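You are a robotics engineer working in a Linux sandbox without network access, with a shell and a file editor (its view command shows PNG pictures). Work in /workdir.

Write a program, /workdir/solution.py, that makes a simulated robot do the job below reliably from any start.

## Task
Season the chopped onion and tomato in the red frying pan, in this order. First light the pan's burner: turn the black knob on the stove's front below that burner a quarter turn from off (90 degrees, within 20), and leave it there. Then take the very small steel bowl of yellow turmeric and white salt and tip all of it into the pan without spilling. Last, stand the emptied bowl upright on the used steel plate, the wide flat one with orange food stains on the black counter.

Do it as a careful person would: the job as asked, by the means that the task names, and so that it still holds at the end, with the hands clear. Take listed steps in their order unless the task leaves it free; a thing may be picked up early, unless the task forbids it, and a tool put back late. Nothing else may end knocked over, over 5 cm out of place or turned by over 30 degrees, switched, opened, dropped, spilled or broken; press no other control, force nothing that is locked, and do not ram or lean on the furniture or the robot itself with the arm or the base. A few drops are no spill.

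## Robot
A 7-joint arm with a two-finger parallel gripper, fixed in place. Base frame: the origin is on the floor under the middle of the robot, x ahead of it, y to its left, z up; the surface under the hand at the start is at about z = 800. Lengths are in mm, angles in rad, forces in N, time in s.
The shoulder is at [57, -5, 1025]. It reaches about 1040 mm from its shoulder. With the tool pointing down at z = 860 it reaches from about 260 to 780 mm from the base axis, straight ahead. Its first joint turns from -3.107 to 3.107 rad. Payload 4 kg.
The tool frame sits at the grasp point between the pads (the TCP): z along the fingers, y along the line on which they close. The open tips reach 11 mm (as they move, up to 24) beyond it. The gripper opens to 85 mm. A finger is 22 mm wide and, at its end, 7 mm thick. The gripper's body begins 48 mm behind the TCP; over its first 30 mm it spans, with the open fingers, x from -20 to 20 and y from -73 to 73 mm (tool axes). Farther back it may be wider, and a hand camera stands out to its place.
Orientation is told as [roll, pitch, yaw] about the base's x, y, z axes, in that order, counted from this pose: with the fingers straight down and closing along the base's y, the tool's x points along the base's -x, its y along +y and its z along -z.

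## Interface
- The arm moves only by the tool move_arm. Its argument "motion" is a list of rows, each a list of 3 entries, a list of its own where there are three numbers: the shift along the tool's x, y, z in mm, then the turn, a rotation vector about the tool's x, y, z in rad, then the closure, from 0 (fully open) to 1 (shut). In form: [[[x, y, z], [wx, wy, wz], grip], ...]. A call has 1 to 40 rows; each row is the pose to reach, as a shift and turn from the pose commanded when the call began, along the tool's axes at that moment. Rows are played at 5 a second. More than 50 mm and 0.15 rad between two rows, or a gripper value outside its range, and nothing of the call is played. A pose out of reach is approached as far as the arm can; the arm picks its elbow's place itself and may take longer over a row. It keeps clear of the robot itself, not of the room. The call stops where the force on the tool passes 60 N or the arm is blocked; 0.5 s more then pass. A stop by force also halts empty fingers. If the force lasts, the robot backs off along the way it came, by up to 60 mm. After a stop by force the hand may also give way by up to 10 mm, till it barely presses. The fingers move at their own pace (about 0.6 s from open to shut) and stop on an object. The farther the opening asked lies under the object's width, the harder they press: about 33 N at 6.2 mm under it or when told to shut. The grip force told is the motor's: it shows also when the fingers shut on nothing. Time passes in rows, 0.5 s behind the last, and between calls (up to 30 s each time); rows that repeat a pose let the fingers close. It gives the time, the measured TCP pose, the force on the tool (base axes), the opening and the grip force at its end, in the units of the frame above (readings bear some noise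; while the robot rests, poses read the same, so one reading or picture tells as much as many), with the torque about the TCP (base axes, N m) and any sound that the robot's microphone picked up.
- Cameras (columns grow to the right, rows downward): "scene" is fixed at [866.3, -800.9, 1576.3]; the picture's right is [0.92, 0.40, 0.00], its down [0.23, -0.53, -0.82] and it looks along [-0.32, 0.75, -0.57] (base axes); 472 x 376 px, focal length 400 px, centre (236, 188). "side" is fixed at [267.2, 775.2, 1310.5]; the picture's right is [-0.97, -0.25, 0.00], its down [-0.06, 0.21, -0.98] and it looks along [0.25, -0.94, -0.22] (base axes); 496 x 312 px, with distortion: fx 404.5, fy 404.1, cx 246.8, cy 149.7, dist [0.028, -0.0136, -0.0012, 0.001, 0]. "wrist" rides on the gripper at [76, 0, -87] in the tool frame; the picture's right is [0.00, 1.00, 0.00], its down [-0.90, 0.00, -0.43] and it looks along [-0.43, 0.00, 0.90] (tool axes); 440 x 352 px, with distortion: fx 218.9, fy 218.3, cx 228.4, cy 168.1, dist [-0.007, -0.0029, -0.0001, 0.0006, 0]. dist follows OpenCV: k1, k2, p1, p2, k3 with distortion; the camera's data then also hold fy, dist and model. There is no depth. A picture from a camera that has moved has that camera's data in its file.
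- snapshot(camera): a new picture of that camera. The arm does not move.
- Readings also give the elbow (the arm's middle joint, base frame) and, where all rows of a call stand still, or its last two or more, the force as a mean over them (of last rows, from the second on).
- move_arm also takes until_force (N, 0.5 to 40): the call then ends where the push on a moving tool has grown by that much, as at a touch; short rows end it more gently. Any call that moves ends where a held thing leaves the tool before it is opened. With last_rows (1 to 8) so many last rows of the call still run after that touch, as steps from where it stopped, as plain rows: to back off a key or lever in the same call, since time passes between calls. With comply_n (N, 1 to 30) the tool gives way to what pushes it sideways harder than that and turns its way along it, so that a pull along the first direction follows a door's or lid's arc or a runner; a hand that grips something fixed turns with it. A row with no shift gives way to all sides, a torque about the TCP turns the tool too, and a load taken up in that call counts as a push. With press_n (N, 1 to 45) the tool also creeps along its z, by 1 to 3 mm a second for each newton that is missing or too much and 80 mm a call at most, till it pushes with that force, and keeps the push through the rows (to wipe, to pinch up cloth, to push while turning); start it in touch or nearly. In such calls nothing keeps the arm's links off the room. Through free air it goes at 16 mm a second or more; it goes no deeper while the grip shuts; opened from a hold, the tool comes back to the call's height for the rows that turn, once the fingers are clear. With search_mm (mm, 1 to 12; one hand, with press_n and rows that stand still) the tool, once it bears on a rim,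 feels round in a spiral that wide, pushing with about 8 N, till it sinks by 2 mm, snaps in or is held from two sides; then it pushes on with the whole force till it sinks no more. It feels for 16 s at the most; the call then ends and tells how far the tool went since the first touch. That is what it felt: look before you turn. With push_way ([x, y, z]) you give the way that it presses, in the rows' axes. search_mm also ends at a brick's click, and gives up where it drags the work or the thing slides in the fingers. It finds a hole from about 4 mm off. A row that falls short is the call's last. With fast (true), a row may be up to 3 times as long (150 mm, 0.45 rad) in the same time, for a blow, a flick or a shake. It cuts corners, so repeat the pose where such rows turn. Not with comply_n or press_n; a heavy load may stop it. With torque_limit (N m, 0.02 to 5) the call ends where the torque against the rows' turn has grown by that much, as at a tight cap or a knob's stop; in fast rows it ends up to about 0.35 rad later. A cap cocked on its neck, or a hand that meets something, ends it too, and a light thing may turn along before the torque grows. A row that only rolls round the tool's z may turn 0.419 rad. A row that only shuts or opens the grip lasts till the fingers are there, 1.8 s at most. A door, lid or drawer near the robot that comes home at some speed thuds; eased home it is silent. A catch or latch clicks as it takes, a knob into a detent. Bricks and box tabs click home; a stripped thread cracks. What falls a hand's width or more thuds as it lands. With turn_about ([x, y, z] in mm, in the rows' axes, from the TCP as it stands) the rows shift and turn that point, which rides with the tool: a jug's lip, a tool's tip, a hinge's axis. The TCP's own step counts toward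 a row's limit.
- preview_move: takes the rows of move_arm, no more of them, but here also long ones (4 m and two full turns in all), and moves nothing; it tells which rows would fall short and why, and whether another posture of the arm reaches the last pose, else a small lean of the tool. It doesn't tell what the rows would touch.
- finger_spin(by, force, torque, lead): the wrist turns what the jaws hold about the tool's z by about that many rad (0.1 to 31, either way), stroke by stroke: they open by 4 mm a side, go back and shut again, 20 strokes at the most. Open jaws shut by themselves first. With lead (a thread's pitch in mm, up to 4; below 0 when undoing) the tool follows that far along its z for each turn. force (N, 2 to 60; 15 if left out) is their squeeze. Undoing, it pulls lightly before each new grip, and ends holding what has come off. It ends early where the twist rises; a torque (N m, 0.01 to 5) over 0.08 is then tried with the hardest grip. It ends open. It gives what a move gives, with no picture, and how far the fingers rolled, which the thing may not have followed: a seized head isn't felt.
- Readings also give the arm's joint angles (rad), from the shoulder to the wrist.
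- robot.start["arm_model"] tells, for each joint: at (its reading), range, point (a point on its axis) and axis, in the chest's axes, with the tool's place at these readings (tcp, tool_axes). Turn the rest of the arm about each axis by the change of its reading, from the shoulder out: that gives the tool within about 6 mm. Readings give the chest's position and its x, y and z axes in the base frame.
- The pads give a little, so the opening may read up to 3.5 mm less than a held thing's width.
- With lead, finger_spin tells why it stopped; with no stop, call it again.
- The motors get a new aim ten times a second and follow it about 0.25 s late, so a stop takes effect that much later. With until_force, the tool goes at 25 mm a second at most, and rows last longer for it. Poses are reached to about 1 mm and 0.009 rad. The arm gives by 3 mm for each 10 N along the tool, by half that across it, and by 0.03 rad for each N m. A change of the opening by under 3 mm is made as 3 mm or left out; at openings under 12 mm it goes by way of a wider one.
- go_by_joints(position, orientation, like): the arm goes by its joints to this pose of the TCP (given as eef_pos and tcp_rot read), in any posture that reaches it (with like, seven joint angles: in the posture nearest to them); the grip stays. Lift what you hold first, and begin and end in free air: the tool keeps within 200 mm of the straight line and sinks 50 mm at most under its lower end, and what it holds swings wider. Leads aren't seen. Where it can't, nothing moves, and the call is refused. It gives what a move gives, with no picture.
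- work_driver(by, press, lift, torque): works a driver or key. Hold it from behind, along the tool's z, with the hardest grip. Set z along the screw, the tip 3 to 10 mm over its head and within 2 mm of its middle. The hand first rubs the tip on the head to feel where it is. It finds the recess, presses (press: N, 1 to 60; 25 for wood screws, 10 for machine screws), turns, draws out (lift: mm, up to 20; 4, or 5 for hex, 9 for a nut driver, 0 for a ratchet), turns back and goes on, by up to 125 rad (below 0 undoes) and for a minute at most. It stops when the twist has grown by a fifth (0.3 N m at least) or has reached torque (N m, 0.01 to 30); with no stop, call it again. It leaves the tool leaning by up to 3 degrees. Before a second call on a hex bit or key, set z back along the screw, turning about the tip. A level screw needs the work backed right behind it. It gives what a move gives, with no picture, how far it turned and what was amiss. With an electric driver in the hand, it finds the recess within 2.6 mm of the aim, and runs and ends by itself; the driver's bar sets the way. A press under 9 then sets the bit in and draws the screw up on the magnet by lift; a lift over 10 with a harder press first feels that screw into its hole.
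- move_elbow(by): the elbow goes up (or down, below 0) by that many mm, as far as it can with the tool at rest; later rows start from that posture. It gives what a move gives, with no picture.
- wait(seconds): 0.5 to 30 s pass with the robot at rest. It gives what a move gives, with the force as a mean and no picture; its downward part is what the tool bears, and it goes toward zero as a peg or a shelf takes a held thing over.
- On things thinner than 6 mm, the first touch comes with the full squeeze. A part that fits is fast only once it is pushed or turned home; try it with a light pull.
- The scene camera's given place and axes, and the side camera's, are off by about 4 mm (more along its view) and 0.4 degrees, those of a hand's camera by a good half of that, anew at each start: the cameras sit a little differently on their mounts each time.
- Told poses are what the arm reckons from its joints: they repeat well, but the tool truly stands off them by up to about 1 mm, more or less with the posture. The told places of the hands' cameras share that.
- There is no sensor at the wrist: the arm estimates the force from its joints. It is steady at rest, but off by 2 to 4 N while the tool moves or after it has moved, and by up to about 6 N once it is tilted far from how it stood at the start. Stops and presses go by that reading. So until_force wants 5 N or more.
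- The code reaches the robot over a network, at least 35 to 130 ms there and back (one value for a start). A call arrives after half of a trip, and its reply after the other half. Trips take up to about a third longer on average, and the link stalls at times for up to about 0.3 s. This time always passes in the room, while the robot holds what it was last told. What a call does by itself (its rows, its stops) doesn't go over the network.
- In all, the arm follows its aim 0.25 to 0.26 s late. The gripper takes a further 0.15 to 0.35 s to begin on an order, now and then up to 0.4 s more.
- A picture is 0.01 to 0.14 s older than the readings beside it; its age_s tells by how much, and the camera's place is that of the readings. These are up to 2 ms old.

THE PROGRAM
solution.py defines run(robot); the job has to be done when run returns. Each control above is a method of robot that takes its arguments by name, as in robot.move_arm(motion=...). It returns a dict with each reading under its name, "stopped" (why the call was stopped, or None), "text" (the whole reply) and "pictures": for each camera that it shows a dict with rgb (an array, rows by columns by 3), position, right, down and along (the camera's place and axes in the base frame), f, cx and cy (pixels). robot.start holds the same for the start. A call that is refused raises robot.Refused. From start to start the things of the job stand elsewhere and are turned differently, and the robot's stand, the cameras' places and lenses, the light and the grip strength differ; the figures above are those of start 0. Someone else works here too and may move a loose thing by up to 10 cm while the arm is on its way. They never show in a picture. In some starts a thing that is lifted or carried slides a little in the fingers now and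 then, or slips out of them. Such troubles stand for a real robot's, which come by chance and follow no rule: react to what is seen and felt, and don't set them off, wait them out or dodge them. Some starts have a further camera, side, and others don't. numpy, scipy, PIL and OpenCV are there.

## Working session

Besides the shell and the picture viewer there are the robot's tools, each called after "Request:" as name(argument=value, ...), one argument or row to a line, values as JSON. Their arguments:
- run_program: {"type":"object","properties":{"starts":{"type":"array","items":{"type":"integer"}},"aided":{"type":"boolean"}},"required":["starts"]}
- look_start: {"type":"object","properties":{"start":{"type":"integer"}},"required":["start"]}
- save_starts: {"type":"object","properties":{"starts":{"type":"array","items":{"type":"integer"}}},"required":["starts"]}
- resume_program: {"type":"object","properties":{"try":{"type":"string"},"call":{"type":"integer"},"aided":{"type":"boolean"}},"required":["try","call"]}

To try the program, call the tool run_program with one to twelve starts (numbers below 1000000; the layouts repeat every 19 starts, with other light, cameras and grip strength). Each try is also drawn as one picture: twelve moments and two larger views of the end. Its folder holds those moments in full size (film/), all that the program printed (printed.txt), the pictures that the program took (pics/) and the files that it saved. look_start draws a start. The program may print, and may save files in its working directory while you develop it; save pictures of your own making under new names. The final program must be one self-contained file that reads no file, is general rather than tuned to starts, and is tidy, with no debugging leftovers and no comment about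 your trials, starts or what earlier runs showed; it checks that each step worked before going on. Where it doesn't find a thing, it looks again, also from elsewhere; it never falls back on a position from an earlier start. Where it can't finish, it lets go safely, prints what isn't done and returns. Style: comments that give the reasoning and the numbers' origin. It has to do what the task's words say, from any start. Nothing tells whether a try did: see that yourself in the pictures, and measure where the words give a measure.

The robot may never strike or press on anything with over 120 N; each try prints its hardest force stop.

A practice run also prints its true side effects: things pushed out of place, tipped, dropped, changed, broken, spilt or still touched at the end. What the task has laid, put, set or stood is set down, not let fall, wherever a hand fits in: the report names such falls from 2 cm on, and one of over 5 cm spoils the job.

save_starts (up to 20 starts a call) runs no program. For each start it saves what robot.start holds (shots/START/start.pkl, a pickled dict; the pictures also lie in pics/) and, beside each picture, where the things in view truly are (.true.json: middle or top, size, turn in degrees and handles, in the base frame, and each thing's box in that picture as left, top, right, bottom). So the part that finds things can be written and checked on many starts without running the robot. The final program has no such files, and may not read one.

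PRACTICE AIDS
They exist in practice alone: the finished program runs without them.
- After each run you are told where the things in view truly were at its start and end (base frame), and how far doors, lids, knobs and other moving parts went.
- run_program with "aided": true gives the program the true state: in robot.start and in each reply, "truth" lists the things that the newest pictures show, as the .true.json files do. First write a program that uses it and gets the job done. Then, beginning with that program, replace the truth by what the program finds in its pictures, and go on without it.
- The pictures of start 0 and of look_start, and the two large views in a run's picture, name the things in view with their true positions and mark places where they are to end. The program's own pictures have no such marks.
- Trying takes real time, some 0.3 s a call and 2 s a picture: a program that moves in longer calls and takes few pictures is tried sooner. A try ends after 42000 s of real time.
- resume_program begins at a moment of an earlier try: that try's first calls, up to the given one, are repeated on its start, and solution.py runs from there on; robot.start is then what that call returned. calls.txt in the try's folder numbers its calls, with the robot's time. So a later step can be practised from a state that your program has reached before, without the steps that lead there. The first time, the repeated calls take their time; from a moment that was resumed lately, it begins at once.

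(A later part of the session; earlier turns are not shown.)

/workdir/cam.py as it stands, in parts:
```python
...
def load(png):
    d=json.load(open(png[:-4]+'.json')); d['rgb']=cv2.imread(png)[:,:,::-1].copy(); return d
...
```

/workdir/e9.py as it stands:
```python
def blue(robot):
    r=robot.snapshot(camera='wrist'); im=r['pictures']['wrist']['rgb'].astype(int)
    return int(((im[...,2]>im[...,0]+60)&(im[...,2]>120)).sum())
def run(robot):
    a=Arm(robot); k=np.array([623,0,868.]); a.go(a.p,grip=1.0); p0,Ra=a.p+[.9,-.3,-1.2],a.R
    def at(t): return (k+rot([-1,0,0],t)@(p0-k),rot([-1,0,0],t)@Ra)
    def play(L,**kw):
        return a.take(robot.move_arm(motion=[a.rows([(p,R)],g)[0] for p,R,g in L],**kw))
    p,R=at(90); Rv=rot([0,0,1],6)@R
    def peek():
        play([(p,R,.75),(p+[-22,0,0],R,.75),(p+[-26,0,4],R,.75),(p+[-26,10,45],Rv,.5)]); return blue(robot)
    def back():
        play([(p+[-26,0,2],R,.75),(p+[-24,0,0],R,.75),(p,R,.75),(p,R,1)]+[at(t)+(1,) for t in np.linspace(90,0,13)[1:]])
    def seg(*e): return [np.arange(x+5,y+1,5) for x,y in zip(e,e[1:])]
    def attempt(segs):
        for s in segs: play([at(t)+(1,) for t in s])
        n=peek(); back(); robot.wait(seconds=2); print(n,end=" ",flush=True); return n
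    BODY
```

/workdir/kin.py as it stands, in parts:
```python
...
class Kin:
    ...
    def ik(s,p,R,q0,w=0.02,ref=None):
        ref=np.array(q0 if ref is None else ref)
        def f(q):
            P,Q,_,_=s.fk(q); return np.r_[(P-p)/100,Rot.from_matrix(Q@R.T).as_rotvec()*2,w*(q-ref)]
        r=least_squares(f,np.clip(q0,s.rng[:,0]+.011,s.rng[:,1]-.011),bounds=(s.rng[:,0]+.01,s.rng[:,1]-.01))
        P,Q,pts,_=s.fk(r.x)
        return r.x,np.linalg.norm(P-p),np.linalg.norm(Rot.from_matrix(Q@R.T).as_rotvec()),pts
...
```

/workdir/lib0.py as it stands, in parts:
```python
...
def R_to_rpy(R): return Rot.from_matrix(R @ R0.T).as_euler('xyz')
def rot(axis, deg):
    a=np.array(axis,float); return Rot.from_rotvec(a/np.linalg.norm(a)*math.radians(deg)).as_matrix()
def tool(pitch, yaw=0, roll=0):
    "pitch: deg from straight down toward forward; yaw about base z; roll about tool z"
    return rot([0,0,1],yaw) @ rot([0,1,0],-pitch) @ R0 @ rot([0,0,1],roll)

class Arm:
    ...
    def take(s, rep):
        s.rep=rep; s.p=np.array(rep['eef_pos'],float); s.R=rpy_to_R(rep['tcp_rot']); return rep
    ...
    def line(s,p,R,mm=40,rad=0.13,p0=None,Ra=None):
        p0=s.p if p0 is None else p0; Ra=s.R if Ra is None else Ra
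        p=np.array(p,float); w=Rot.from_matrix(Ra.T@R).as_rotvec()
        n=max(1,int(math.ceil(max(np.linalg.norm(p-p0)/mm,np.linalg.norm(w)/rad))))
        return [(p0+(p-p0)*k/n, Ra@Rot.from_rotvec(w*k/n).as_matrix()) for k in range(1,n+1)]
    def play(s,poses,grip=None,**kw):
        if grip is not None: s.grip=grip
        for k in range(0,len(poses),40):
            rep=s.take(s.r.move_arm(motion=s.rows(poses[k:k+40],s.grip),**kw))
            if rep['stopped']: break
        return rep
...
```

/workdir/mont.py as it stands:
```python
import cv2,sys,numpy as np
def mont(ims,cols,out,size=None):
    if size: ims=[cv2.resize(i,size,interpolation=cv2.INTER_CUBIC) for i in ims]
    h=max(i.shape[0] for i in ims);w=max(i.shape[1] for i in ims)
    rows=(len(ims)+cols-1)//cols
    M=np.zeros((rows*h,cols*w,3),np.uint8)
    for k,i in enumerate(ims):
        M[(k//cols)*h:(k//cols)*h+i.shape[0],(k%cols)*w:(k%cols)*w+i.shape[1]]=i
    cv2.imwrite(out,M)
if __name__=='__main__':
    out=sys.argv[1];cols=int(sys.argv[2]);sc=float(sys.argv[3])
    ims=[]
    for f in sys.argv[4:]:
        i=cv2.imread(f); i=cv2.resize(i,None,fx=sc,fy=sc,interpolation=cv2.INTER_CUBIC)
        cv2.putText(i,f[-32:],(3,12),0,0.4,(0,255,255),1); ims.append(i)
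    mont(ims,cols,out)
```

Request:
resume_program(
  try="runs/005_start6",
  call=13,
)

```text
start 6: the program ran to its end; ended at 31 s after 3 calls; force stops 0; side effects: the machine was left at fault (leak stove); picture: runs/013_start6/film.png
truly, at the start (base frame, mm): left burner knob middle [607.0, 0.0, 868.0], turned to 0.0 degrees (shut 0.0, open 180.0); small steel bowl middle [671.0, -116.0, 933.0], turned -90.0 degrees; red frying pan middle [699.0, 46.0, 978.0], turned 155.0 degrees; used steel plate middle [304.0, -342.0, 811.0], turned 103.0 degrees; wooden spatula middle [350.0, 71.0, 804.0], turned -90.0 degrees
truly, at the end (base frame, mm): left burner knob middle [607.0, 0.0, 868.0], turned to 89.8 degrees (shut 0.0, open 180.0); small steel bowl middle [671.0, -116.0, 933.0], turned -90.0 degrees; red frying pan middle [699.0, 46.0, 978.0], turned 155.0 degrees; used steel plate middle [304.0, -342.0, 811.0], turned 103.0 degrees; pan support middle [776.0, 4.0, 932.0], turned -90.0 degrees; brass burner cap middle [776.0, 4.0, 933.0], turned -90.0 degrees; wooden spatula middle [350.0, 71.0, 804.0], turned -90.0 degrees; serving spoon middle [520.0, -250.0, 811.0], turned 86.0 degrees; right burner knob middle [607.0, -344.0, 868.0], turned to 0.0 degrees (shut 0.0, open 180.0); chilli middle [680.0, 350.0, 816.0], turned -20.0 degrees; yellow chopping board middle [750.0, 324.0, 804.0], turned -102.0 degrees; chilli middle [695.0, 385.0, 816.0], turned -14.0 degrees; pan support middle [776.0, -340.0, 932.0], turned -90.0 degrees; brass burner cap middle [776.0, -340.0, 933.0], turned -90.0 degrees; ginger grater middle [922.0, 254.0, 802.0], turned -93.0 degrees; black cooking pot middle [774.0, -357.0, 1002.0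], turned -20.0 degrees
truly, parts that move: left burner knob turns from 0 (shut) to 180 (open) degrees: 0 at the start, 0 to 89.8 on the way, 89.8 at the end; right burner knob turns from 0 (shut) to 180 (open) degrees: 0 at the start, 0 to 0 on the way, 0 at the end
60.012067020891585 blue 0
```

Request:
resume_program(
  try="runs/005_start6",
  call=11,
)

```text
start 6: the program ran to its end; ended at 30 s after 3 calls; force stops 0; side effects: none; picture: runs/014_start6/film.png
truly, at the start (base frame, mm): left burner knob middle [607.0, 0.0, 868.0], turned to 0.0 degrees (shut 0.0, open 180.0); small steel bowl middle [671.0, -116.0, 933.0], turned -90.0 degrees; red frying pan middle [699.0, 46.0, 978.0], turned 155.0 degrees; used steel plate middle [304.0, -342.0, 811.0], turned 103.0 degrees; wooden spatula middle [350.0, 71.0, 804.0], turned -90.0 degrees
truly, at the end (base frame, mm): left burner knob middle [607.0, 0.0, 868.0], turned to 90.1 degrees (shut 0.0, open 180.0); small steel bowl middle [671.0, -116.0, 933.0], turned -90.0 degrees; red frying pan middle [699.0, 46.0, 978.0], turned 155.0 degrees; used steel plate middle [304.0, -342.0, 811.0], turned 103.0 degrees; pan support middle [776.0, 4.0, 932.0], turned -90.0 degrees; brass burner cap middle [776.0, 4.0, 933.0], turned -90.0 degrees; wooden spatula middle [350.0, 71.0, 804.0], turned -90.0 degrees; serving spoon middle [520.0, -250.0, 811.0], turned 86.0 degrees; right burner knob middle [607.0, -344.0, 868.0], turned to 0.0 degrees (shut 0.0, open 180.0); chilli middle [680.0, 350.0, 816.0], turned -20.0 degrees; yellow chopping board middle [750.0, 324.0, 804.0], turned -102.0 degrees; chilli middle [695.0, 385.0, 816.0], turned -14.0 degrees; pan support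 middle [776.0, -340.0, 932.0], turned -90.0 degrees; brass burner cap middle [776.0, -340.0, 933.0], turned -90.0 degrees; ginger grater middle [922.0, 254.0, 802.0], turned -93.0 degrees; black cooking pot middle [774.0, -357.0, 1002.0], turned -20.0 degrees
truly, parts that move: left burner knob turns from 0 (shut) to 180 (open) degrees: 0 at the start, 0 to 90.1 on the way, 90.1 at the end; right burner knob turns from 0 (shut) to 180 (open) degrees: 0 at the start, 0 to 0 on the way, 0 at the end
29.772447614890236 blue 486
```

```bash
cd /workdir; python3 - <<'E'
s=open('/workdir/e9.py').read()
s=s.replace('BODY','''L=lambda x,y: np.linspace(x,y,int(abs(y-x)/7)+2)[1:]
    for hi,lo in ((35,25),(50,35),(58,50),(63,57),(65,45),(75,63),(88,72),(90,20)):
        print(hi,lo,end=': '); attempt([L(0,hi),L(hi,lo),L(lo,90)]); print()''')
open('/workdir/solution.py','w').write(open('/workdir/lib0.py').read()+s)
E
```

```text
(no output)
```

Request:
resume_program(
  try="runs/005_start6",
  call=8,
)

```text
start 6: the program ran to its end; ended at 138 s after 57 calls; force stops 0; side effects: knob left is still touched; the machine was left at fault (leak stove); picture: runs/015_start6/film.png
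truly, at the start (base frame, mm): left burner knob middle [607.0, 0.0, 868.0], turned to 0.0 degrees (shut 0.0, open 180.0); small steel bowl middle [671.0, -116.0, 933.0], turned -90.0 degrees; red frying pan middle [699.0, 46.0, 978.0], turned 155.0 degrees; used steel plate middle [304.0, -342.0, 811.0], turned 103.0 degrees; wooden spatula middle [350.0, 71.0, 804.0], turned -90.0 degrees
truly, at the end (base frame, mm): left burner knob middle [607.0, 0.0, 868.0], turned to 0.2 degrees (shut 0.0, open 180.0); small steel bowl middle [671.0, -116.0, 933.0], turned -90.0 degrees; red frying pan middle [699.0, 46.0, 978.0], turned 155.0 degrees; used steel plate middle [304.0, -342.0, 811.0], turned 103.0 degrees; pan support middle [776.0, 4.0, 932.0], turned -90.0 degrees; serving spoon middle [520.0, -250.0, 811.0], turned 86.0 degrees; wooden spatula middle [350.0, 71.0, 804.0], turned -90.0 degrees; right burner knob middle [607.0, -344.0, 868.0], turned to 0.0 degrees (shut 0.0, open 180.0); chilli middle [680.0, 350.0, 816.0], turned -20.0 degrees; yellow chopping board middle [750.0, 324.0, 804.0], turned -102.0 degrees; pan support middle [776.0, -340.0, 932.0], turned -90.0 degrees; chilli middle [695.0, 385.0, 816.0], turned -14.0 degrees; ginger grater middle [922.0, 254.0, 802.0], turned -93.0 degrees; black cooking pot middle [774.0, -357.0, 1002.0], turned -20.0 degrees; steel pot lid middle [774.0, -357.0, 1074.0], turned -90.0 degrees
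truly, parts that move: left burner knob turns from 0 (shut) to 180 (open) degrees: 0 at the start, 0 to 89.9 on the way, 0.2 at the end; right burner knob turns from 0 (shut) to 180 (open) degrees: 0 at the start, 0 to 0 on the way, 0 at the end
go [579.  -0. 874.] err [-0.7 -0.3  0.9] 0.002 stop None q [-0.552, 0.789, -0.763, 2.435, -0.382, -0.986, -2.512] F [-4.9, 2.5, 0.4] gap 10.8
35 25: 477 
50 35: 427 
58 50: 476 
63 57: 0 
65 45: 0 
75 63: 448 
88 72: 471 
90 20: 464
```

```bash
cd /workdir
cat > m1.py <<'E'
TR={}
def truth(rep,name):
    for t in rep.get('truth',[]): TR[t['name']]=t
    return TR.get(name)
UP=np.array([0,0,1.])
def flat(deg): return np.array([math.cos(math.radians(deg)),math.sin(math.radians(deg)),0])
HAND=np.array([(0,45,0,14),(0,-45,0,14),(0,50,-25,16),(0,-50,-25,16),(0,55,-60,22),(0,-55,-60,22),(0,50,-90,22),(0,-50,-90,22),(0,0,-110,42),(0,0,-150,46),(0,0,-200,46),(0,0,-250,46),(0,0,-309,55),(88,0,-103,24),(65,25,-180,24),(65,-25,-180,24),(-45,0,-120,30)],float)
def run(robot):
    a=Arm(robot); K=Kin(robot.start); log=[]
    def snap(tag):
        r=robot.snapshot(camera='wrist'); truth(r,''); log.append((tag,r['pictures']['wrist'],r['truth'],a.p,a.R)); pickle.dump(log,open('log.pkl','wb')); return r
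    def go(p,R=None,grip=None,mm=40,**kw):
        R=a.R if R is None else R; rep=a.play(a.line(p,R,mm),grip,**kw); chk(p,R); return rep
    def chk(p,R):
        e=np.linalg.norm(a.p-p)
        if a.rep['stopped'] or e>3: print('  !!',np.round(p),'err',round(e,1),a.rep['stopped'],a.rep['joint angles'],a.rep['finger_gap'],a.rep['time_s'],[l for l in a.rep['text'].split('\n') if 'heard' in l])
    def joints(p,R,seed):
        q,e,er,_=K.ik(np.array(p,float),R,np.array(seed,float))
        a.take(robot.go_by_joints(position=list(map(float,p)),orientation=R_to_rpy(R).tolist(),like=q.tolist())); chk(p,R)
    def getpan():
        t=TR['red frying pan']; c=np.array(t['centre'])-85*flat(t['yaw']); c[2]=1000; return c
    def bowl(tag): t=TR['small steel bowl']; print(tag,t['centre'],'tilt',t['tilt'],'rel',np.round(a.R.T@(np.array(t['centre'])-a.p)),a.rep['finger_gap'])
    truth(robot.start,''); k=np.array(TR['left burner knob']['pivot'])+[6,0,0]; pan=getpan()
    joints(pan+[-230,-70,190],tool(35,0,180),[0,.1,0,1.7,0,1,0]); snap('s1')
    go(pan+[-190,30,180],tool(40,0,180)); snap('s2')
    joints(k+[-150,-40,290],tool(30,5,0),[-.3,.1,-.3,1.7,0,1,-2.9])
    go(k+[-110,-45,90],tool(40,5,0)); snap('k1')
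    go(k+[-90,0,40],tool(45,0,0)); snap('k2')
    go(k+[-65,0,15],tool(48,0,0)); snap('k3')
    Rk=tool(55,0,0); G=k+[-19,0,2]-Rk@np.array([-11,0,23.])
    go(G+[-22,0,8],tool(50,0,0),grip=.65); go(G,Rk,mm=8); go(a.p,grip=1.0)
    at=lambda t:(k+rot([-1,0,0],t)@(G-k),rot([-1,0,0],t)@Rk)
    a.p,a.R=at(0); a.play([at(t) for t in np.linspace(0,90,19)[1:]]); p,R=at(90); chk(p,R)
    go(a.p,grip=.75); go(p+[-26,0,0],R,mm=10); go(p+[-35,-5,30],rot([-1,0,0],60)@tool(50),mm=15)
    go(k+[-90,0,45],tool(45,0,0),grip=0); snap('k4')
    go(k+[-110,-45,90],tool(40,5,0)); go(k+[-150,-40,290],tool(30,5,0))
    joints(pan+[-230,-70,190],tool(35,0,180),[0,.1,0,1.7,0,1,0]); snap('b0')
    Rg=tool(55,25,180); t=Rg[:,2]
    def getb(): b=np.array(TR['small steel bowl']['centre'])+[0,0,15]; return b
    for tries in range(4):
        b=getb(); go(b-t*70+[0,0,90],tool(35,25,180),grip=0); snap('b1'); b=getb()
        go(b-t*60+[0,0,30],tool(48,25,180)); snap('b2'); b=getb()
        go(b-t*50,Rg); snap('b3'); b2=getb()
        if np.linalg.norm(b2-b)>3: print('bowl moved',b,b2); continue
        go(b-t*4-[0,0,2],Rg,mm=10); snap('b4')
        if np.linalg.norm(getb()-b)>3: print('bowl moved late',b,getb()); go(b-t*50); continue
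        go(a.p,grip=1); snap('h0'); bowl('grip')
        go(a.p+[-10,-8,30],mm=8); snap('h1'); bowl('lift')
        if a.rep['finger_gap']>50: break
    go(a.p+[0,0,85],mm=15); snap('h2'); bowl('high'); pan=getpan()
    def pose(T):
        d=flat(25-40); Q=rot(np.cross(UP,d),T); R=Q@Rg
        Y=rot(UP,25-math.degrees(math.atan2(R[1,2],R[0,2]))); R=Y@R; lip=Y@Q@(d*34)
        low=min((HAND[:,:3]@R.T)[:,2]-HAND[:,3]); 
        return pan+[-lip[0],-lip[1],max(55,15-low)],R
    go(*pose(0),mm=20); snap('h3'); bowl('over')
    a.play([pose(x) for x in np.r_[np.arange(3,70,3.5),np.arange(70,131,3)]]); chk(*pose(130)); robot.wait(seconds=1); snap('p1'); bowl('tipped')
    a.play([pose(x) for x in np.linspace(130,0,33)[1:]]); chk(*pose(0)); snap('p2'); bowl('back')
    robot.snapshot(camera='scene')
    pl=np.array(TR['used steel plate']['centre']); 
    def yawfor(pl):
        best=[]
        for y in range(-130,111,5):
            w=pl+[0,0,26]-tool(55,y,180)[:,2]*309; best.append((abs(np.linalg.norm(w-[57,-5,1025])-450)+.3*abs(y-25)+(1000 if y<-60 else 0),y))
        return min(best)[1]
    y=yawfor(pl); Rp=tool(55,y,180); print('plate',pl,y)
    go([pl[0]*.3+pan[0]*.7-120,pl[1]*.5-30,1080],tool(55,(y+25)/2,180),mm=25); snap('t0'); bowl('mid')
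    go(np.r_[pl[:2]-flat(y)[:2]*60,1000],Rp,mm=25); snap('t1'); bowl('t1'); pl=np.array(TR['used steel plate']['centre'])
    go(np.r_[pl[:2]-flat(y)[:2]*20,900],Rp,mm=25); snap('t2'); pl=np.array(TR['used steel plate']['centre'])
    go(np.r_[pl[:2],855],Rp,mm=15); snap('t3'); bowl('t3'); print(pl,a.rep['joint angles'])
    a.play(a.line(np.r_[pl[:2],825],Rp,2),until_force=6); print('touch',a.p,a.rep['stopped'],a.rep['force']); snap('t4'); bowl('down')
    go(a.p,grip=0); go(a.p-Rp[:,2]*50+[0,0,10],mm=12); snap('e1'); go(a.p+[0,0,90],tool(40,y,180)); snap('e2'); bowl('end')
E
(cat lib0.py; echo "from scipy.optimize import least_squares"; sed -n '/^class Kin/,/^if __name__/p' kin.py | head -n -1; cat m1.py) > solution.py
```

```text
(no output)
```

Request:
run_program(
  starts=[0,1,10],
  aided=true,
)

```text
start 0: the program ran to its end; ended at 106 s after 62 calls; force stops 0; side effects: none; picture: runs/016_start0/film.png
truly, at the start (base frame, mm): left burner knob middle [657.0, 0.0, 868.0], turned to 0.0 degrees (shut 0.0, open 180.0); small steel bowl middle [721.0, -116.0, 933.0], turned -90.0 degrees; red frying pan middle [749.0, 46.0, 978.0], turned 155.0 degrees; used steel plate middle [365.0, -252.0, 811.0], turned 77.0 degrees
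truly, at the end (base frame, mm): left burner knob middle [657.0, 0.0, 868.0], turned to 89.7 degrees (shut 0.0, open 180.0); small steel bowl middle [370.0, -252.0, 819.0], turned -69.0 degrees; red frying pan middle [749.0, 46.0, 978.0], turned 155.0 degrees; used steel plate middle [365.0, -252.0, 811.0], turned 77.0 degrees; serving spoon middle [570.0, -250.0, 811.0], turned 86.0 degrees; right burner knob middle [657.0, -344.0, 868.0], turned to 0.0 degrees (shut 0.0, open 180.0); sponge middle [560.0, -550.0, 816.0]; wooden spatula middle [400.0, 71.0, 804.0], turned -90.0 degrees
truly, parts that move: left burner knob turns from 0 (shut) to 180 (open) degrees: 0 at the start, 0 to 89.7 on the way, 89.7 at the end; right burner knob turns from 0 (shut) to 180 (open) degrees: 0 at the start, 0 to 0 on the way, 0 at the end
grip [722.0, -117.0, 933.0] tilt 1 rel [-11.   1.  12.] 68.7
lift [712.0, -125.0, 963.0] tilt 1 rel [-11.   1.  12.] 68.7
high [712.0, -125.0, 1048.0] tilt 1 rel [-11.   1.  12.] 68.7
over [797.0, 21.0, 1040.0] tilt 1 rel [-10.  -0.  13.] 68.7
tipped [824.0, 1.0, 1110.0] tilt 126 rel [-11.   0.  13.] 68.4
back [797.0, 20.0, 1039.0] tilt 4 rel [-11.   1.  12.] 68.4
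plate [ 365. -252.  811.] 45
mid [572.0, -157.0, 1064.0] tilt 8 rel [-12.   3.  12.] 67.9
t1 [327.0, -294.0, 985.0] tilt 7 rel [-10.   2.  12.] 67.9
t3 [369.0, -251.0, 839.0] tilt 7 rel [-11.   2.  12.] 67.9
[ 365. -252.  811.] [-1.817, 1.047, -0.862, 1.833, -0.211, 0.888, 2.084]
touch [ 365.4 -252.2  837.4] stopped in row 11: the force on the tool changed by as much as was asked; the commanded pose now lies on the row's line, as far along as the tool got [-0.9, -0.2, 0.1]
down [369.0, -251.0, 821.0] tilt 7 rel [-11.   2.  12.] 67.9
end [370.0, -252.0, 819.0] tilt 0 rel [-61.   3. 141.] 85.3

start 1: the program ran to its end; ended at 105 s after 62 calls; force stops 0; side effects: none; picture: runs/016_start1/film.png
truly, at the start (base frame, mm): left burner knob middle [657.0, -50.0, 868.0], turned to 0.0 degrees (shut 0.0, open 180.0); small steel bowl middle [721.0, -166.0, 933.0], turned -90.0 degrees; red frying pan middle [749.0, -4.0, 978.0], turned 155.0 degrees; used steel plate middle [380.0, -486.0, 811.0], turned 179.0 degrees
truly, at the end (base frame, mm): left burner knob middle [657.0, -50.0, 868.0], turned to 89.8 degrees (shut 0.0, open 180.0); small steel bowl middle [381.0, -487.0, 819.0], turned -121.0 degrees; red frying pan middle [749.0, -4.0, 978.0], turned 155.0 degrees; used steel plate middle [380.0, -486.0, 811.0], turned 179.0 degrees; sponge middle [560.0, -600.0, 816.0]; right burner knob middle [657.0, -394.0, 868.0], turned to 0.0 degrees (shut 0.0, open 180.0); serving spoon middle [570.0, -300.0, 811.0], turned 86.0 degrees
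truly, parts that move: left burner knob turns from 0 (shut) to 180 (open) degrees: 0 at the start, 0 to 89.8 on the way, 89.8 at the end; right burner knob turns from 0 (shut) to 180 (open) degrees: 0 at the start, 0 to 0 on the way, 0 at the end
  !! [628. -43. 868.] err 3.1 None [0.278, 1.208, -0.152, 2.103, -0.956, -1.789, -1.623] 20.8 35.3 []
grip [721.0, -166.0, 933.0] tilt 1 rel [-11.   0.  11.] 68.8
lift [711.0, -174.0, 962.0] tilt 1 rel [-11.   0.  12.] 68.8
high [710.0, -174.0, 1047.0] tilt 2 rel [-13.   0.  11.] 68.5
over [795.0, -30.0, 1038.0] tilt 2 rel [-12.  -1.  12.] 68.5
tipped [823.0, -47.0, 1112.0] tilt 128 rel [-12.  -0.  11.] 68.5
back [795.0, -31.0, 1038.0] tilt 3 rel [-13.   1.  11.] 68.5
plate [ 380. -486.  811.] -10
mid [572.0, -273.0, 1063.0] tilt 3 rel [-13.   1.  11.] 68.5
t1 [321.0, -475.0, 984.0] tilt 3 rel [-13.   0.  11.] 68.5
t3 [381.0, -487.0, 838.0] tilt 3 rel [-13.   1.  11.] 68.5
[ 380. -486.  811.] [-1.929, 1.025, -0.829, 1.84, -0.927, 0.304, 2.211]
touch [ 379.6 -486.3  836.1] stopped in row 12: the force on the tool changed by as much as was asked; the commanded pose now lies on the row's line, as far along as the tool got [-4.1, 1.8, 2.1]
down [381.0, -487.0, 820.0] tilt 2 rel [-12.   0.  10.] 68.5
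end [381.0, -487.0, 819.0] tilt 0 rel [-61.  -0. 140.] 84.9

start 10: the program ran to its end; ended at 100 s after 62 calls; force stops 0; side effects: none; picture: runs/016_start10/film.png
truly, at the start (base frame, mm): left burner knob middle [607.0, 0.0, 868.0], turned to 0.0 degrees (shut 0.0, open 180.0); small steel bowl middle [671.0, -116.0, 933.0], turned -90.0 degrees; red frying pan middle [699.0, 46.0, 978.0], turned 155.0 degrees; used steel plate middle [286.0, -227.0, 811.0], turned -91.0 degrees
truly, at the end (base frame, mm): left burner knob middle [607.0, 0.0, 868.0], turned to 89.9 degrees (shut 0.0, open 180.0); small steel bowl middle [292.0, -227.0, 819.0], turned -54.0 degrees; red frying pan middle [699.0, 46.0, 978.0], turned 155.0 degrees; used steel plate middle [286.0, -227.0, 811.0], turned -91.0 degrees; serving spoon middle [520.0, -250.0, 811.0], turned 86.0 degrees; right burner knob middle [607.0, -344.0, 868.0], turned to 0.0 degrees (shut 0.0, open 180.0); wooden spatula middle [350.0, 71.0, 804.0], turned -90.0 degrees; sponge middle [510.0, -550.0, 816.0]
truly, parts that move: left burner knob turns from 0 (shut) to 180 (open) degrees: 0 at the start, 0 to 89.9 on the way, 89.9 at the end; right burner knob turns from 0 (shut) to 180 (open) degrees: 0 at the start, 0 to 0 on the way, 0 at the end
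grip [672.0, -116.0, 933.0] tilt 2 rel [-10.   0.  13.] 68.8
lift [662.0, -125.0, 963.0] tilt 3 rel [-10.   1.  13.] 68.8
high [663.0, -125.0, 1048.0] tilt 6 rel [-10.   2.  13.] 68.4
over [749.0, 18.0, 1038.0] tilt 6 rel [-11.   2.  13.] 68.4
tipped [774.0, 3.0, 1110.0] tilt 127 rel [-10.   1.  13.] 68.4
back [748.0, 19.0, 1039.0] tilt 8 rel [-11.   3.  13.] 68.0
plate [ 286. -227.  811.] 60
mid [513.0, -142.0, 1064.0] tilt 8 rel [-10.   2.  13.] 68.0
t1 [260.0, -277.0, 984.0] tilt 8 rel [-11.   2.  13.] 68.0
t3 [290.0, -224.0, 839.0] tilt 11 rel [-11.   3.  13.] 67.2
[ 286. -227.  811.] [-1.892, 1.07, -0.897, 1.805, -0.007, 1.133, 2.136]
touch [ 285.7 -226.8  839.1] stopped in row 12: the force on the tool changed by as much as was asked; the commanded pose now lies on the row's line, as far along as the tool got [1.7, 0.4, 0.9]
down [290.0, -225.0, 823.0] tilt 11 rel [-11.   3.  12.] 67.2
end [292.0, -227.0, 819.0] tilt 0 rel [-62.   5. 142.] 84.8
```

```bash
cd /workdir; sed -i "s/def bowl(tag): .*/def bowl(tag): t=TR['small steel bowl']; print(tag,t['tilt'],np.round(a.R.T@(np.array(t['centre'])-a.p)).astype(int).tolist(),a.rep['finger_gap'],end='; ')/; s/; print(pl,a.rep\['joint angles'\])//; s/print('touch',a.p,a.rep\['stopped'\],a.rep\['force'\])/print('touch',a.p[2],end='; ')/; s/; print('plate',pl,y)//" m1.py
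(cat lib0.py; echo "from scipy.optimize import least_squares"; sed -n '/^class Kin/,/^if __name__/p' kin.py | head -n -1; cat m1.py) > solution.py
```

```text
(no output)
```

Request:
run_program(
  starts=[2,3,4,5,7,8,9,12,13],
  aided=true,
)

```text
start 2: the program ran to its end; ended at 101 s after 62 calls; force stops 0; side effects: none; picture: runs/017_start2/film.png
truly, at the start (base frame, mm): left burner knob middle [657.0, 0.0, 868.0], turned to 0.0 degrees (shut 0.0, open 180.0); small steel bowl middle [721.0, -116.0, 933.0], turned -90.0 degrees; red frying pan middle [749.0, 46.0, 978.0], turned 155.0 degrees; used steel plate middle [361.0, -266.0, 811.0], turned 171.0 degrees
truly, at the end (base frame, mm): left burner knob middle [657.0, 0.0, 868.0], turned to 89.9 degrees (shut 0.0, open 180.0); small steel bowl middle [365.0, -263.0, 819.0], turned -70.0 degrees; red frying pan middle [749.0, 46.0, 978.0], turned 155.0 degrees; used steel plate middle [361.0, -266.0, 811.0], turned 171.0 degrees; serving spoon middle [570.0, -250.0, 811.0], turned 86.0 degrees; right burner knob middle [657.0, -344.0, 868.0], turned to 0.0 degrees (shut 0.0, open 180.0); sponge middle [560.0, -550.0, 816.0]; wooden spatula middle [400.0, 71.0, 804.0], turned -90.0 degrees
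truly, parts that move: left burner knob turns from 0 (shut) to 180 (open) degrees: 0 at the start, 0 to 89.9 on the way, 89.9 at the end; right burner knob turns from 0 (shut) to 180 (open) degrees: 0 at the start, 0 to 0 on the way, 0 at the end
grip 0 [-10, -1, 12] 68.9; lift 1 [-9, 0, 12] 68.9; high 0 [-9, 0, 12] 68.9; over 1 [-10, 0, 13] 68.9; tipped 129 [-8, 1, 12] 68.9; back 1 [-9, 1, 12] 68.9; mid 1 [-10, -1, 12] 68.9; t1 1 [-10, 0, 12] 68.9; t3 1 [-10, -1, 12] 68.9; touch 833.9; down 1 [-9, 0, 13] 68.9; end 0 [-57, 0, 140] 85.2;

start 3: the program ran to its end; ended at 100 s after 62 calls; force stops 0; side effects: none; picture: runs/017_start3/film.png
truly, at the start (base frame, mm): left burner knob middle [657.0, 0.0, 868.0], turned to 0.0 degrees (shut 0.0, open 180.0); small steel bowl middle [721.0, -116.0, 933.0], turned -90.0 degrees; red frying pan middle [749.0, 46.0, 978.0], turned 155.0 degrees; used steel plate middle [364.0, -396.0, 811.0], turned 86.0 degrees
truly, at the end (base frame, mm): left burner knob middle [657.0, 0.0, 868.0], turned to 89.6 degrees (shut 0.0, open 180.0); small steel bowl middle [366.0, -396.0, 819.0], turned -94.0 degrees; red frying pan middle [749.0, 46.0, 978.0], turned 155.0 degrees; used steel plate middle [364.0, -396.0, 811.0], turned 86.0 degrees; sponge middle [560.0, -550.0, 816.0]; right burner knob middle [657.0, -344.0, 868.0], turned to 0.0 degrees (shut 0.0, open 180.0); serving spoon middle [570.0, -250.0, 811.0], turned 86.0 degrees
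truly, parts that move: left burner knob turns from 0 (shut) to 180 (open) degrees: 0 at the start, 0 to 89.6 on the way, 89.6 at the end; right burner knob turns from 0 (shut) to 180 (open) degrees: 0 at the start, 0 to 0 on the way, 0 at the end
grip 1 [-10, 1, 12] 68.9; lift 1 [-11, 1, 12] 68.9; high 1 [-11, 1, 12] 68.9; over 1 [-11, 0, 13] 68.9; tipped 129 [-10, 1, 12] 68.9; back 1 [-11, 1, 12] 68.9; mid 4 [-12, 1, 11] 68.0; t1 3 [-12, 1, 11] 68.0; t3 4 [-12, 1, 11] 68.0; touch 836.3; down 3 [-12, 0, 11] 68.0; end 0 [-61, -1, 140] 85.1;

start 4: the program ran to its end; ended at 100 s after 62 calls; force stops 0; side effects: none; picture: runs/017_start4/film.png
truly, at the start (base frame, mm): left burner knob middle [607.0, 0.0, 868.0], turned to 0.0 degrees (shut 0.0, open 180.0); small steel bowl middle [671.0, -116.0, 933.0], turned -90.0 degrees; red frying pan middle [699.0, 46.0, 978.0], turned 155.0 degrees; used steel plate middle [328.0, -334.0, 811.0], turned 173.0 degrees
truly, at the end (base frame, mm): left burner knob middle [607.0, 0.0, 868.0], turned to 89.9 degrees (shut 0.0, open 180.0); small steel bowl middle [331.0, -333.0, 819.0], turned -83.0 degrees; red frying pan middle [699.0, 46.0, 978.0], turned 155.0 degrees; used steel plate middle [328.0, -334.0, 811.0], turned 173.0 degrees; serving spoon middle [520.0, -250.0, 811.0], turned 86.0 degrees; sponge middle [510.0, -550.0, 816.0]; right burner knob middle [607.0, -344.0, 868.0], turned to 0.0 degrees (shut 0.0, open 180.0)
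truly, parts that move: left burner knob turns from 0 (shut) to 180 (open) degrees: 0 at the start, 0 to 89.9 on the way, 89.9 at the end; right burner knob turns from 0 (shut) to 180 (open) degrees: 0 at the start, 0 to 0 on the way, 0 at the end
grip 1 [-10, 1, 12] 68.9; lift 1 [-10, 0, 13] 68.9; high 1 [-10, 0, 12] 68.9; over 0 [-10, 0, 12] 68.9; tipped 130 [-10, 0, 13] 68.9; back 1 [-10, 0, 13] 68.9; mid 1 [-11, 0, 12] 68.3; t1 1 [-11, 0, 12] 68.3; t3 2 [-11, 0, 11] 68.3; touch 834.9; down 1 [-11, 0, 12] 68.3; end 0 [-58, 1, 140] 85.1;

start 5: the program ran to its end; ended at 98 s after 62 calls; force stops 0; side effects: none; picture: runs/017_start5/film.png
truly, at the start (base frame, mm): left burner knob middle [607.0, 0.0, 868.0], turned to 0.0 degrees (shut 0.0, open 180.0); small steel bowl middle [671.0, -116.0, 933.0], turned -90.0 degrees; red frying pan middle [699.0, 46.0, 978.0], turned 155.0 degrees; used steel plate middle [301.0, -378.0, 811.0], turned -171.0 degrees
truly, at the end (base frame, mm): left burner knob middle [607.0, 0.0, 868.0], turned to 89.3 degrees (shut 0.0, open 180.0); small steel bowl middle [304.0, -378.0, 819.0], turned -95.0 degrees; red frying pan middle [699.0, 46.0, 978.0], turned 155.0 degrees; used steel plate middle [301.0, -378.0, 811.0], turned -171.0 degrees; sponge middle [510.0, -550.0, 816.0]; serving spoon middle [520.0, -250.0, 811.0], turned 86.0 degrees; right burner knob middle [607.0, -344.0, 868.0], turned to 0.0 degrees (shut 0.0, open 180.0)
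truly, parts that move: left burner knob turns from 0 (shut) to 180 (open) degrees: 0 at the start, 0 to 89.3 on the way, 89.3 at the end; right burner knob turns from 0 (shut) to 180 (open) degrees: 0 at the start, 0 to 0 on the way, 0 at the end
grip 1 [-9, 0, 12] 68.9; lift 1 [-10, 0, 12] 68.9; high 1 [-10, -1, 12] 68.9; over 1 [-10, -2, 12] 68.9; tipped 130 [-14, 2, 13] 68.9; back 1 [-11, -2, 12] 68.9; mid 2 [-11, 0, 12] 68.9; t1 1 [-11, 1, 12] 68.9; t3 1 [-11, 1, 11] 68.9; touch 834.8; down 1 [-11, 1, 12] 68.9; end 0 [-60, 1, 139] 85.1;

start 7: the program ran to its end; ended at 103 s after 62 calls; force stops 0; side effects: none; picture: runs/017_start7/film.png
truly, at the start (base frame, mm): left burner knob middle [607.0, 0.0, 868.0], turned to 0.0 degrees (shut 0.0, open 180.0); small steel bowl middle [671.0, -116.0, 933.0], turned -90.0 degrees; red frying pan middle [699.0, 46.0, 978.0], turned 155.0 degrees; used steel plate middle [291.0, -237.0, 811.0], turned 176.0 degrees; wooden spatula middle [350.0, 71.0, 804.0], turned -90.0 degrees
truly, at the end (base frame, mm): left burner knob middle [607.0, 0.0, 868.0], turned to 90.2 degrees (shut 0.0, open 180.0); small steel bowl middle [293.0, -238.0, 819.0], turned -54.0 degrees; red frying pan middle [699.0, 46.0, 978.0], turned 155.0 degrees; used steel plate middle [291.0, -237.0, 811.0], turned 176.0 degrees; serving spoon middle [520.0, -250.0, 811.0], turned 86.0 degrees; right burner knob middle [607.0, -344.0, 868.0], turned to 0.0 degrees (shut 0.0, open 180.0); wooden spatula middle [350.0, 71.0, 804.0], turned -90.0 degrees; sponge middle [510.0, -550.0, 816.0]
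truly, parts that move: left burner knob turns from 0 (shut) to 180 (open) degrees: 0 at the start, 0 to 90.2 on the way, 90.2 at the end; right burner knob turns from 0 (shut) to 180 (open) degrees: 0 at the start, 0 to 0 on the way, 0 at the end
grip 1 [-10, 0, 12] 68.8; lift 1 [-10, 0, 12] 68.8; high 1 [-10, 0, 13] 68.8; over 6 [-11, 1, 12] 68.4; tipped 125 [-11, 2, 13] 68.4; back 9 [-11, 2, 12] 67.6; mid 11 [-13, 2, 12] 66.4; t1 15 [-11, 3, 8] 65.6; t3 15 [-12, 3, 8] 65.6; touch 837.8; down 14 [-11, 3, 8] 65.6; end 0 [-62, 2, 140] 85.2;

start 8: the program ran to its end; ended at 104 s after 62 calls; force stops 0; side effects: none; picture: runs/017_start8/film.png
truly, at the start (base frame, mm): left burner knob middle [607.0, -50.0, 868.0], turned to 0.0 degrees (shut 0.0, open 180.0); small steel bowl middle [671.0, -166.0, 933.0], turned -90.0 degrees; red frying pan middle [699.0, -4.0, 978.0], turned 155.0 degrees; used steel plate middle [322.0, -462.0, 811.0], turned 87.0 degrees; wooden spatula middle [350.0, 21.0, 804.0], turned -90.0 degrees
truly, at the end (base frame, mm): left burner knob middle [607.0, -50.0, 868.0], turned to 70.7 degrees (shut 0.0, open 180.0); small steel bowl middle [324.0, -462.0, 819.0], turned -115.0 degrees; red frying pan middle [699.0, -4.0, 978.0], turned 155.0 degrees; used steel plate middle [322.0, -462.0, 811.0], turned 87.0 degrees; sponge middle [510.0, -600.0, 816.0]; right burner knob middle [607.0, -394.0, 868.0], turned to 0.0 degrees (shut 0.0, open 180.0); serving spoon middle [520.0, -300.0, 811.0], turned 86.0 degrees
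truly, parts that move: left burner knob turns from 0 (shut) to 180 (open) degrees: 0 at the start, 0 to 82.1 on the way, 70.7 at the end; right burner knob turns from 0 (shut) to 180 (open) degrees: 0 at the start, 0 to 0 on the way, 0 at the end
  !! [579. -44. 868.] err 1.7 stopped in row 18: the arm was blocked (forearm on something outside); the commanded pose is now the measured one [1.422, 2.002, 1.41, 2.295, -2.834, 0.353, -0.859] 10.9 32.9 []
  !! [553. -44. 868.] err 21.4 stopped in row 2: the arm was blocked (forearm on something outside); the commanded pose is now the measured one [1.429, 2.004, 1.41, 2.302, -2.836, 0.342, -0.86] 20.8 35.2 []
grip 1 [-10, 0, 11] 68.9; lift 1 [-11, 0, 11] 68.9; high 1 [-10, 0, 12] 68.9; over 1 [-9, -1, 11] 68.9; tipped 130 [-14, 0, 12] 68.9; back 1 [-10, 0, 11] 68.9; mid 1 [-10, 0, 11] 68.9; t1 1 [-10, 0, 11] 68.9; t3 1 [-11, 0, 11] 68.9; touch 834.4; down 1 [-11, 1, 11] 68.9; end 0 [-60, 0, 139] 85.3;

start 9: the program ran to its end; ended at 99 s after 62 calls; force stops 0; side effects: none; picture: runs/017_start9/film.png
truly, at the start (base frame, mm): left burner knob middle [657.0, 50.0, 868.0], turned to 0.0 degrees (shut 0.0, open 180.0); small steel bowl middle [721.0, -66.0, 933.0], turned -90.0 degrees; red frying pan middle [749.0, 96.0, 978.0], turned 155.0 degrees; used steel plate middle [387.0, -304.0, 811.0], turned 94.0 degrees
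truly, at the end (base frame, mm): left burner knob middle [657.0, 50.0, 868.0], turned to 90.0 degrees (shut 0.0, open 180.0); small steel bowl middle [390.0, -305.0, 819.0], turned -78.0 degrees; red frying pan middle [749.0, 96.0, 978.0], turned 155.0 degrees; used steel plate middle [387.0, -304.0, 811.0], turned 94.0 degrees; sponge middle [560.0, -500.0, 816.0]; right burner knob middle [657.0, -294.0, 868.0], turned to 0.0 degrees (shut 0.0, open 180.0); serving spoon middle [570.0, -200.0, 811.0], turned 86.0 degrees
truly, parts that move: left burner knob turns from 0 (shut) to 180 (open) degrees: 0 at the start, 0 to 90 on the way, 90 at the end; right burner knob turns from 0 (shut) to 180 (open) degrees: 0 at the start, 0 to 0 on the way, 0 at the end
grip 1 [-11, 1, 12] 68.8; lift 1 [-11, 0, 12] 68.8; high 1 [-11, 0, 12] 68.8; over 4 [-12, 0, 12] 68.5; tipped 124 [-13, 1, 12] 67.5; back 7 [-13, 1, 12] 67.5; mid 7 [-13, 2, 12] 67.5; t1 8 [-12, 1, 13] 67.2; t3 8 [-13, 2, 13] 67.2; touch 838.6; down 8 [-13, 2, 12] 67.2; end 0 [-61, 2, 141] 84.8;

start 12: the program ran to its end; ended at 98 s after 62 calls; force stops 0; side effects: none; picture: runs/017_start12/film.png
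truly, at the start (base frame, mm): left burner knob middle [607.0, -50.0, 868.0], turned to 0.0 degrees (shut 0.0, open 180.0); small steel bowl middle [671.0, -166.0, 933.0], turned -90.0 degrees; red frying pan middle [699.0, -4.0, 978.0], turned 155.0 degrees; used steel plate middle [294.0, -380.0, 811.0], turned -87.0 degrees
truly, at the end (base frame, mm): left burner knob middle [607.0, -50.0, 868.0], turned to 82.1 degrees (shut 0.0, open 180.0); small steel bowl middle [290.0, -386.0, 819.0], turned -96.0 degrees; red frying pan middle [699.0, -4.0, 978.0], turned 155.0 degrees; used steel plate middle [294.0, -380.0, 811.0], turned -87.0 degrees; serving spoon middle [520.0, -300.0, 811.0], turned 86.0 degrees; sponge middle [510.0, -600.0, 816.0]; right burner knob middle [607.0, -394.0, 868.0], turned to 0.0 degrees (shut 0.0, open 180.0); wooden spatula middle [350.0, 21.0, 804.0], turned -90.0 degrees
truly, parts that move: left burner knob turns from 0 (shut) to 180 (open) degrees: 0 at the start, 0 to 82.4 on the way, 82.1 at the end; right burner knob turns from 0 (shut) to 180 (open) degrees: 0 at the start, 0 to 0 on the way, 0 at the end
  !! [579. -44. 868.] err 1.7 stopped in row 18: the arm was blocked (forearm on something outside); the commanded pose is now the measured one [1.421, 2.002, 1.414, 2.299, -2.831, 0.363, -0.859] 10.8 31.7 []
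  !! [553. -44. 868.] err 21.9 stopped in row 2: the arm was blocked (forearm on something outside); the commanded pose is now the measured one [1.426, 2.005, 1.415, 2.309, -2.831, 0.358, -0.86] 21.7 34.2 []
grip 1 [-10, 0, 12] 68.8; lift 1 [-10, 0, 12] 68.8; high 1 [-11, 1, 12] 68.8; over 3 [-11, 1, 12] 68.4; tipped 121 [-12, 3, 11] 66.3; back 11 [-12, 2, 11] 66.3; mid 11 [-13, 3, 11] 66.3; t1 11 [-13, 3, 11] 66.3; t3 17 [-13, 2, 2] 65.2; touch 835.6; down 16 [-13, 3, 2] 65.2; end 0 [-66, 5, 134] 85.1;

start 13: the program ran to its end; ended at 100 s after 62 calls; force stops 0; side effects: none; picture: runs/017_start13/film.png
truly, at the start (base frame, mm): left burner knob middle [607.0, 50.0, 868.0], turned to 0.0 degrees (shut 0.0, open 180.0); small steel bowl middle [671.0, -66.0, 933.0], turned -90.0 degrees; red frying pan middle [699.0, 96.0, 978.0], turned 155.0 degrees; used steel plate middle [332.0, -191.0, 811.0], turned 93.0 degrees
truly, at the end (base frame, mm): left burner knob middle [607.0, 50.0, 868.0], turned to 89.7 degrees (shut 0.0, open 180.0); small steel bowl middle [334.0, -187.0, 819.0], turned -50.0 degrees; red frying pan middle [699.0, 96.0, 978.0], turned 155.0 degrees; used steel plate middle [332.0, -191.0, 811.0], turned 93.0 degrees; serving spoon middle [520.0, -200.0, 811.0], turned 86.0 degrees; right burner knob middle [607.0, -294.0, 868.0], turned to 0.0 degrees (shut 0.0, open 180.0); sponge middle [510.0, -500.0, 816.0]; wooden spatula middle [350.0, 121.0, 804.0], turned -90.0 degrees
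truly, parts that move: left burner knob turns from 0 (shut) to 180 (open) degrees: 0 at the start, 0 to 89.7 on the way, 89.7 at the end; right burner knob turns from 0 (shut) to 180 (open) degrees: 0 at the start, 0 to 0 on the way, 0 at the end
grip 1 [-9, 0, 12] 68.7; lift 1 [-9, 0, 12] 68.7; high 1 [-10, 0, 12] 68.7; over 1 [-9, 0, 12] 68.7; tipped 128 [-8, 2, 13] 68.7; back 1 [-10, 1, 13] 68.7; mid 1 [-9, 0, 13] 68.7; t1 1 [-10, 1, 13] 68.7; t3 2 [-10, 0, 13] 68.7; touch 834.4; down 1 [-10, 0, 13] 68.7; end 0 [-58, 0, 140] 85.2;
```

```bash
cd /workdir; cat > lg.py <<'E'
import pickle,glob,cv2,numpy as np
from mont import mont
def logs(pat='runs/01[67]_start*'):
    return {d:{e[0]:e for e in pickle.load(open(d+'/log.pkl','rb'))} for d in sorted(glob.glob(pat))}
def bgr(e): return e[1]['rgb'][:,:,::-1].copy()
E
python3 - <<'E'
from lg import *
L=logs()
ims=[bgr(L['runs/017_start12'][t]) for t in ('h0','p1','t1','t3')]+[bgr(L['runs/017_start7'][t]) for t in ('t2','e1','e2')]
fs=sorted(glob.glob('runs/017_start8/film/*.png')); print(fs)
ims.append(cv2.imread(fs[4])[:,40:-40])
mont(ims,4,'v/a.png',(440,352))
E
```

```text
['runs/017_start8/film/00_0s.png', 'runs/017_start8/film/01_7s.png', 'runs/017_start8/film/02_24s.png', 'runs/017_start8/film/03_33s.png', 'runs/017_start8/film/04_39s.png', 'runs/017_start8/film/05_50s.png', 'runs/017_start8/film/06_62s.png', 'runs/017_start8/film/07_74s.png', 'runs/017_start8/film/08_83s.png', 'runs/017_start8/film/09_84s.png', 'runs/017_start8/film/10_99s.png', 'runs/017_start8/film/11_104s.png']
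```

View /workdir/v/a.png

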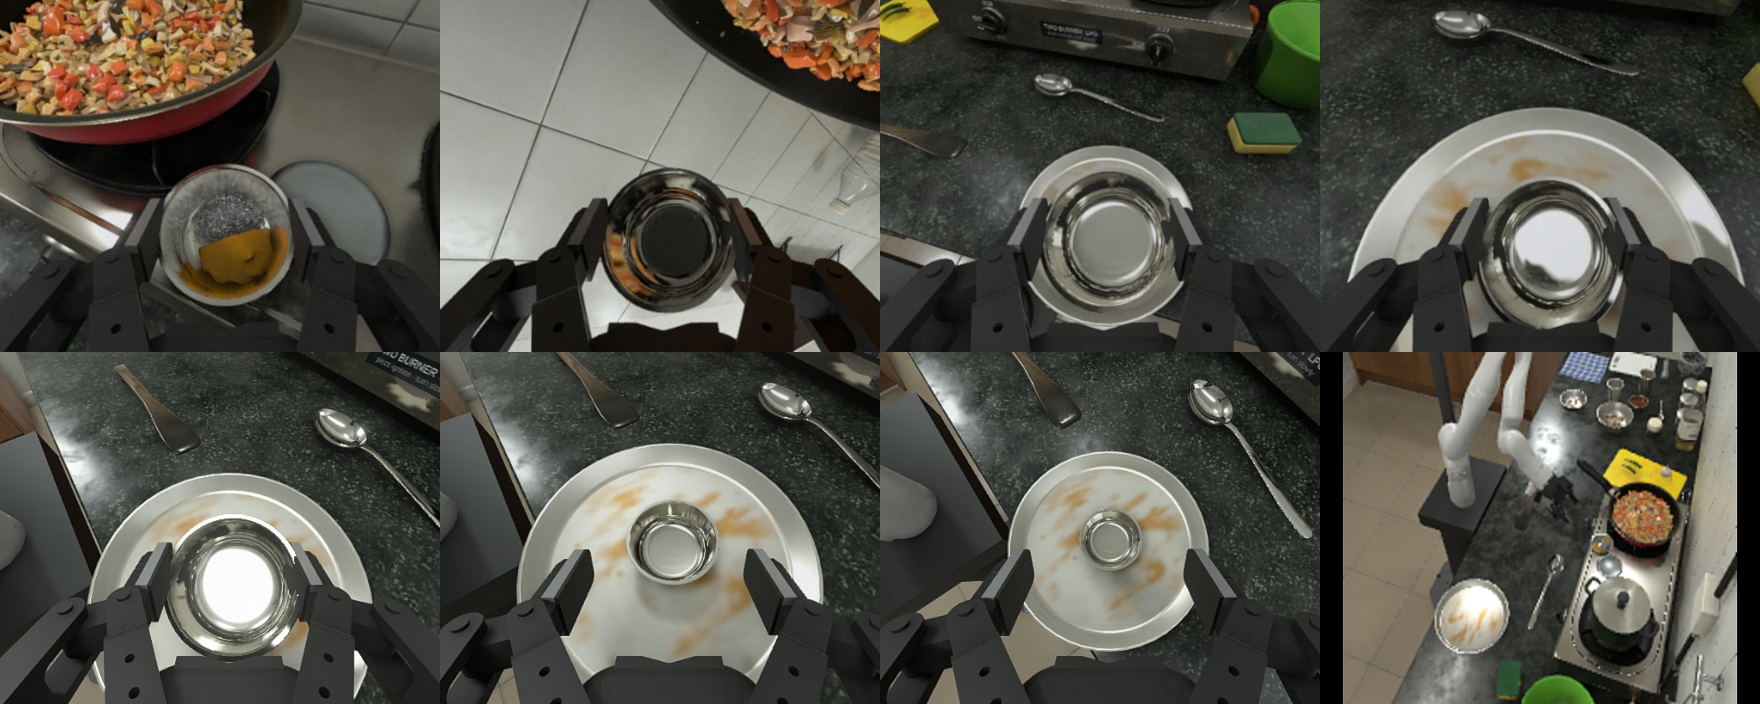

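```bash
cd /workdir; sed -n 28,42p runs/017_start12/calls.txt | tr '\n' ';'; cat > e10.py <<'E'
def run(robot):
    a=Arm(robot); R=a.R; p=a.p
    def bowl(tag):
        r=robot.snapshot(camera='wrist'); t=[t for t in r['truth'] if t['name']=='small steel bowl']
        print(tag,t and (t[0]['tilt'],np.round(a.R.T@(np.array(t[0]['centre'])-a.p)).astype(int).tolist()),a.rep['finger_gap'],end='; ')
    def go(p,grip=None,mm=15): a.play(a.line(p,R,mm),grip)
    print(robot.preview_move(motion=[[[0,0,-100],[0,0,0],0]]))
    for dz,back,g in ((-2,4,1),(-6,0,1),(-2,4,.245)):
        go(p-R[:,2]*50,0)
        r=robot.snapshot(camera='wrist'); b=np.array([t for t in r['truth'] if t['name']=='small steel bowl'][0]['centre'])+[0,0,15]
        G=b+[0,0,dz]-R[:,2]*back
        go(G-R[:,2]*30,0); go(G,0,8); go(G,g); print('\nGRIP',dz,back,g,a.rep['finger_force']); bowl('g')
        go(G+[-10,-10,25],mm=8); bowl('up')
        for i in range(3): a.take(robot.wait(seconds=15)); bowl('wait')
        for i in range(5): go(G+[-60,-20,90],mm=20); go(G+[-10,-10,25],mm=20); bowl('mv')
        go(G+[0,0,8]); a.play(a.line(G-[0,0,5],R,2),until_force=6); go(a.p,0)
E
cat lib0.py e10.py > solution.py
```

```text
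28 51.8 s snapshot;29 52.7 s move_arm;30 52.8 s snapshot;31 54.3 s move_arm;32 54.4 s snapshot;33 56.0 s move_arm;34 56.1 s snapshot;35 57.6 s move_arm;36 57.7 s snapshot;37 59.5 s move_arm;38 59.5 s snapshot;39 61.9 s move_arm;40 61.9 s snapshot;41 70.5 s move_arm;42 71.2 s move_arm;
```

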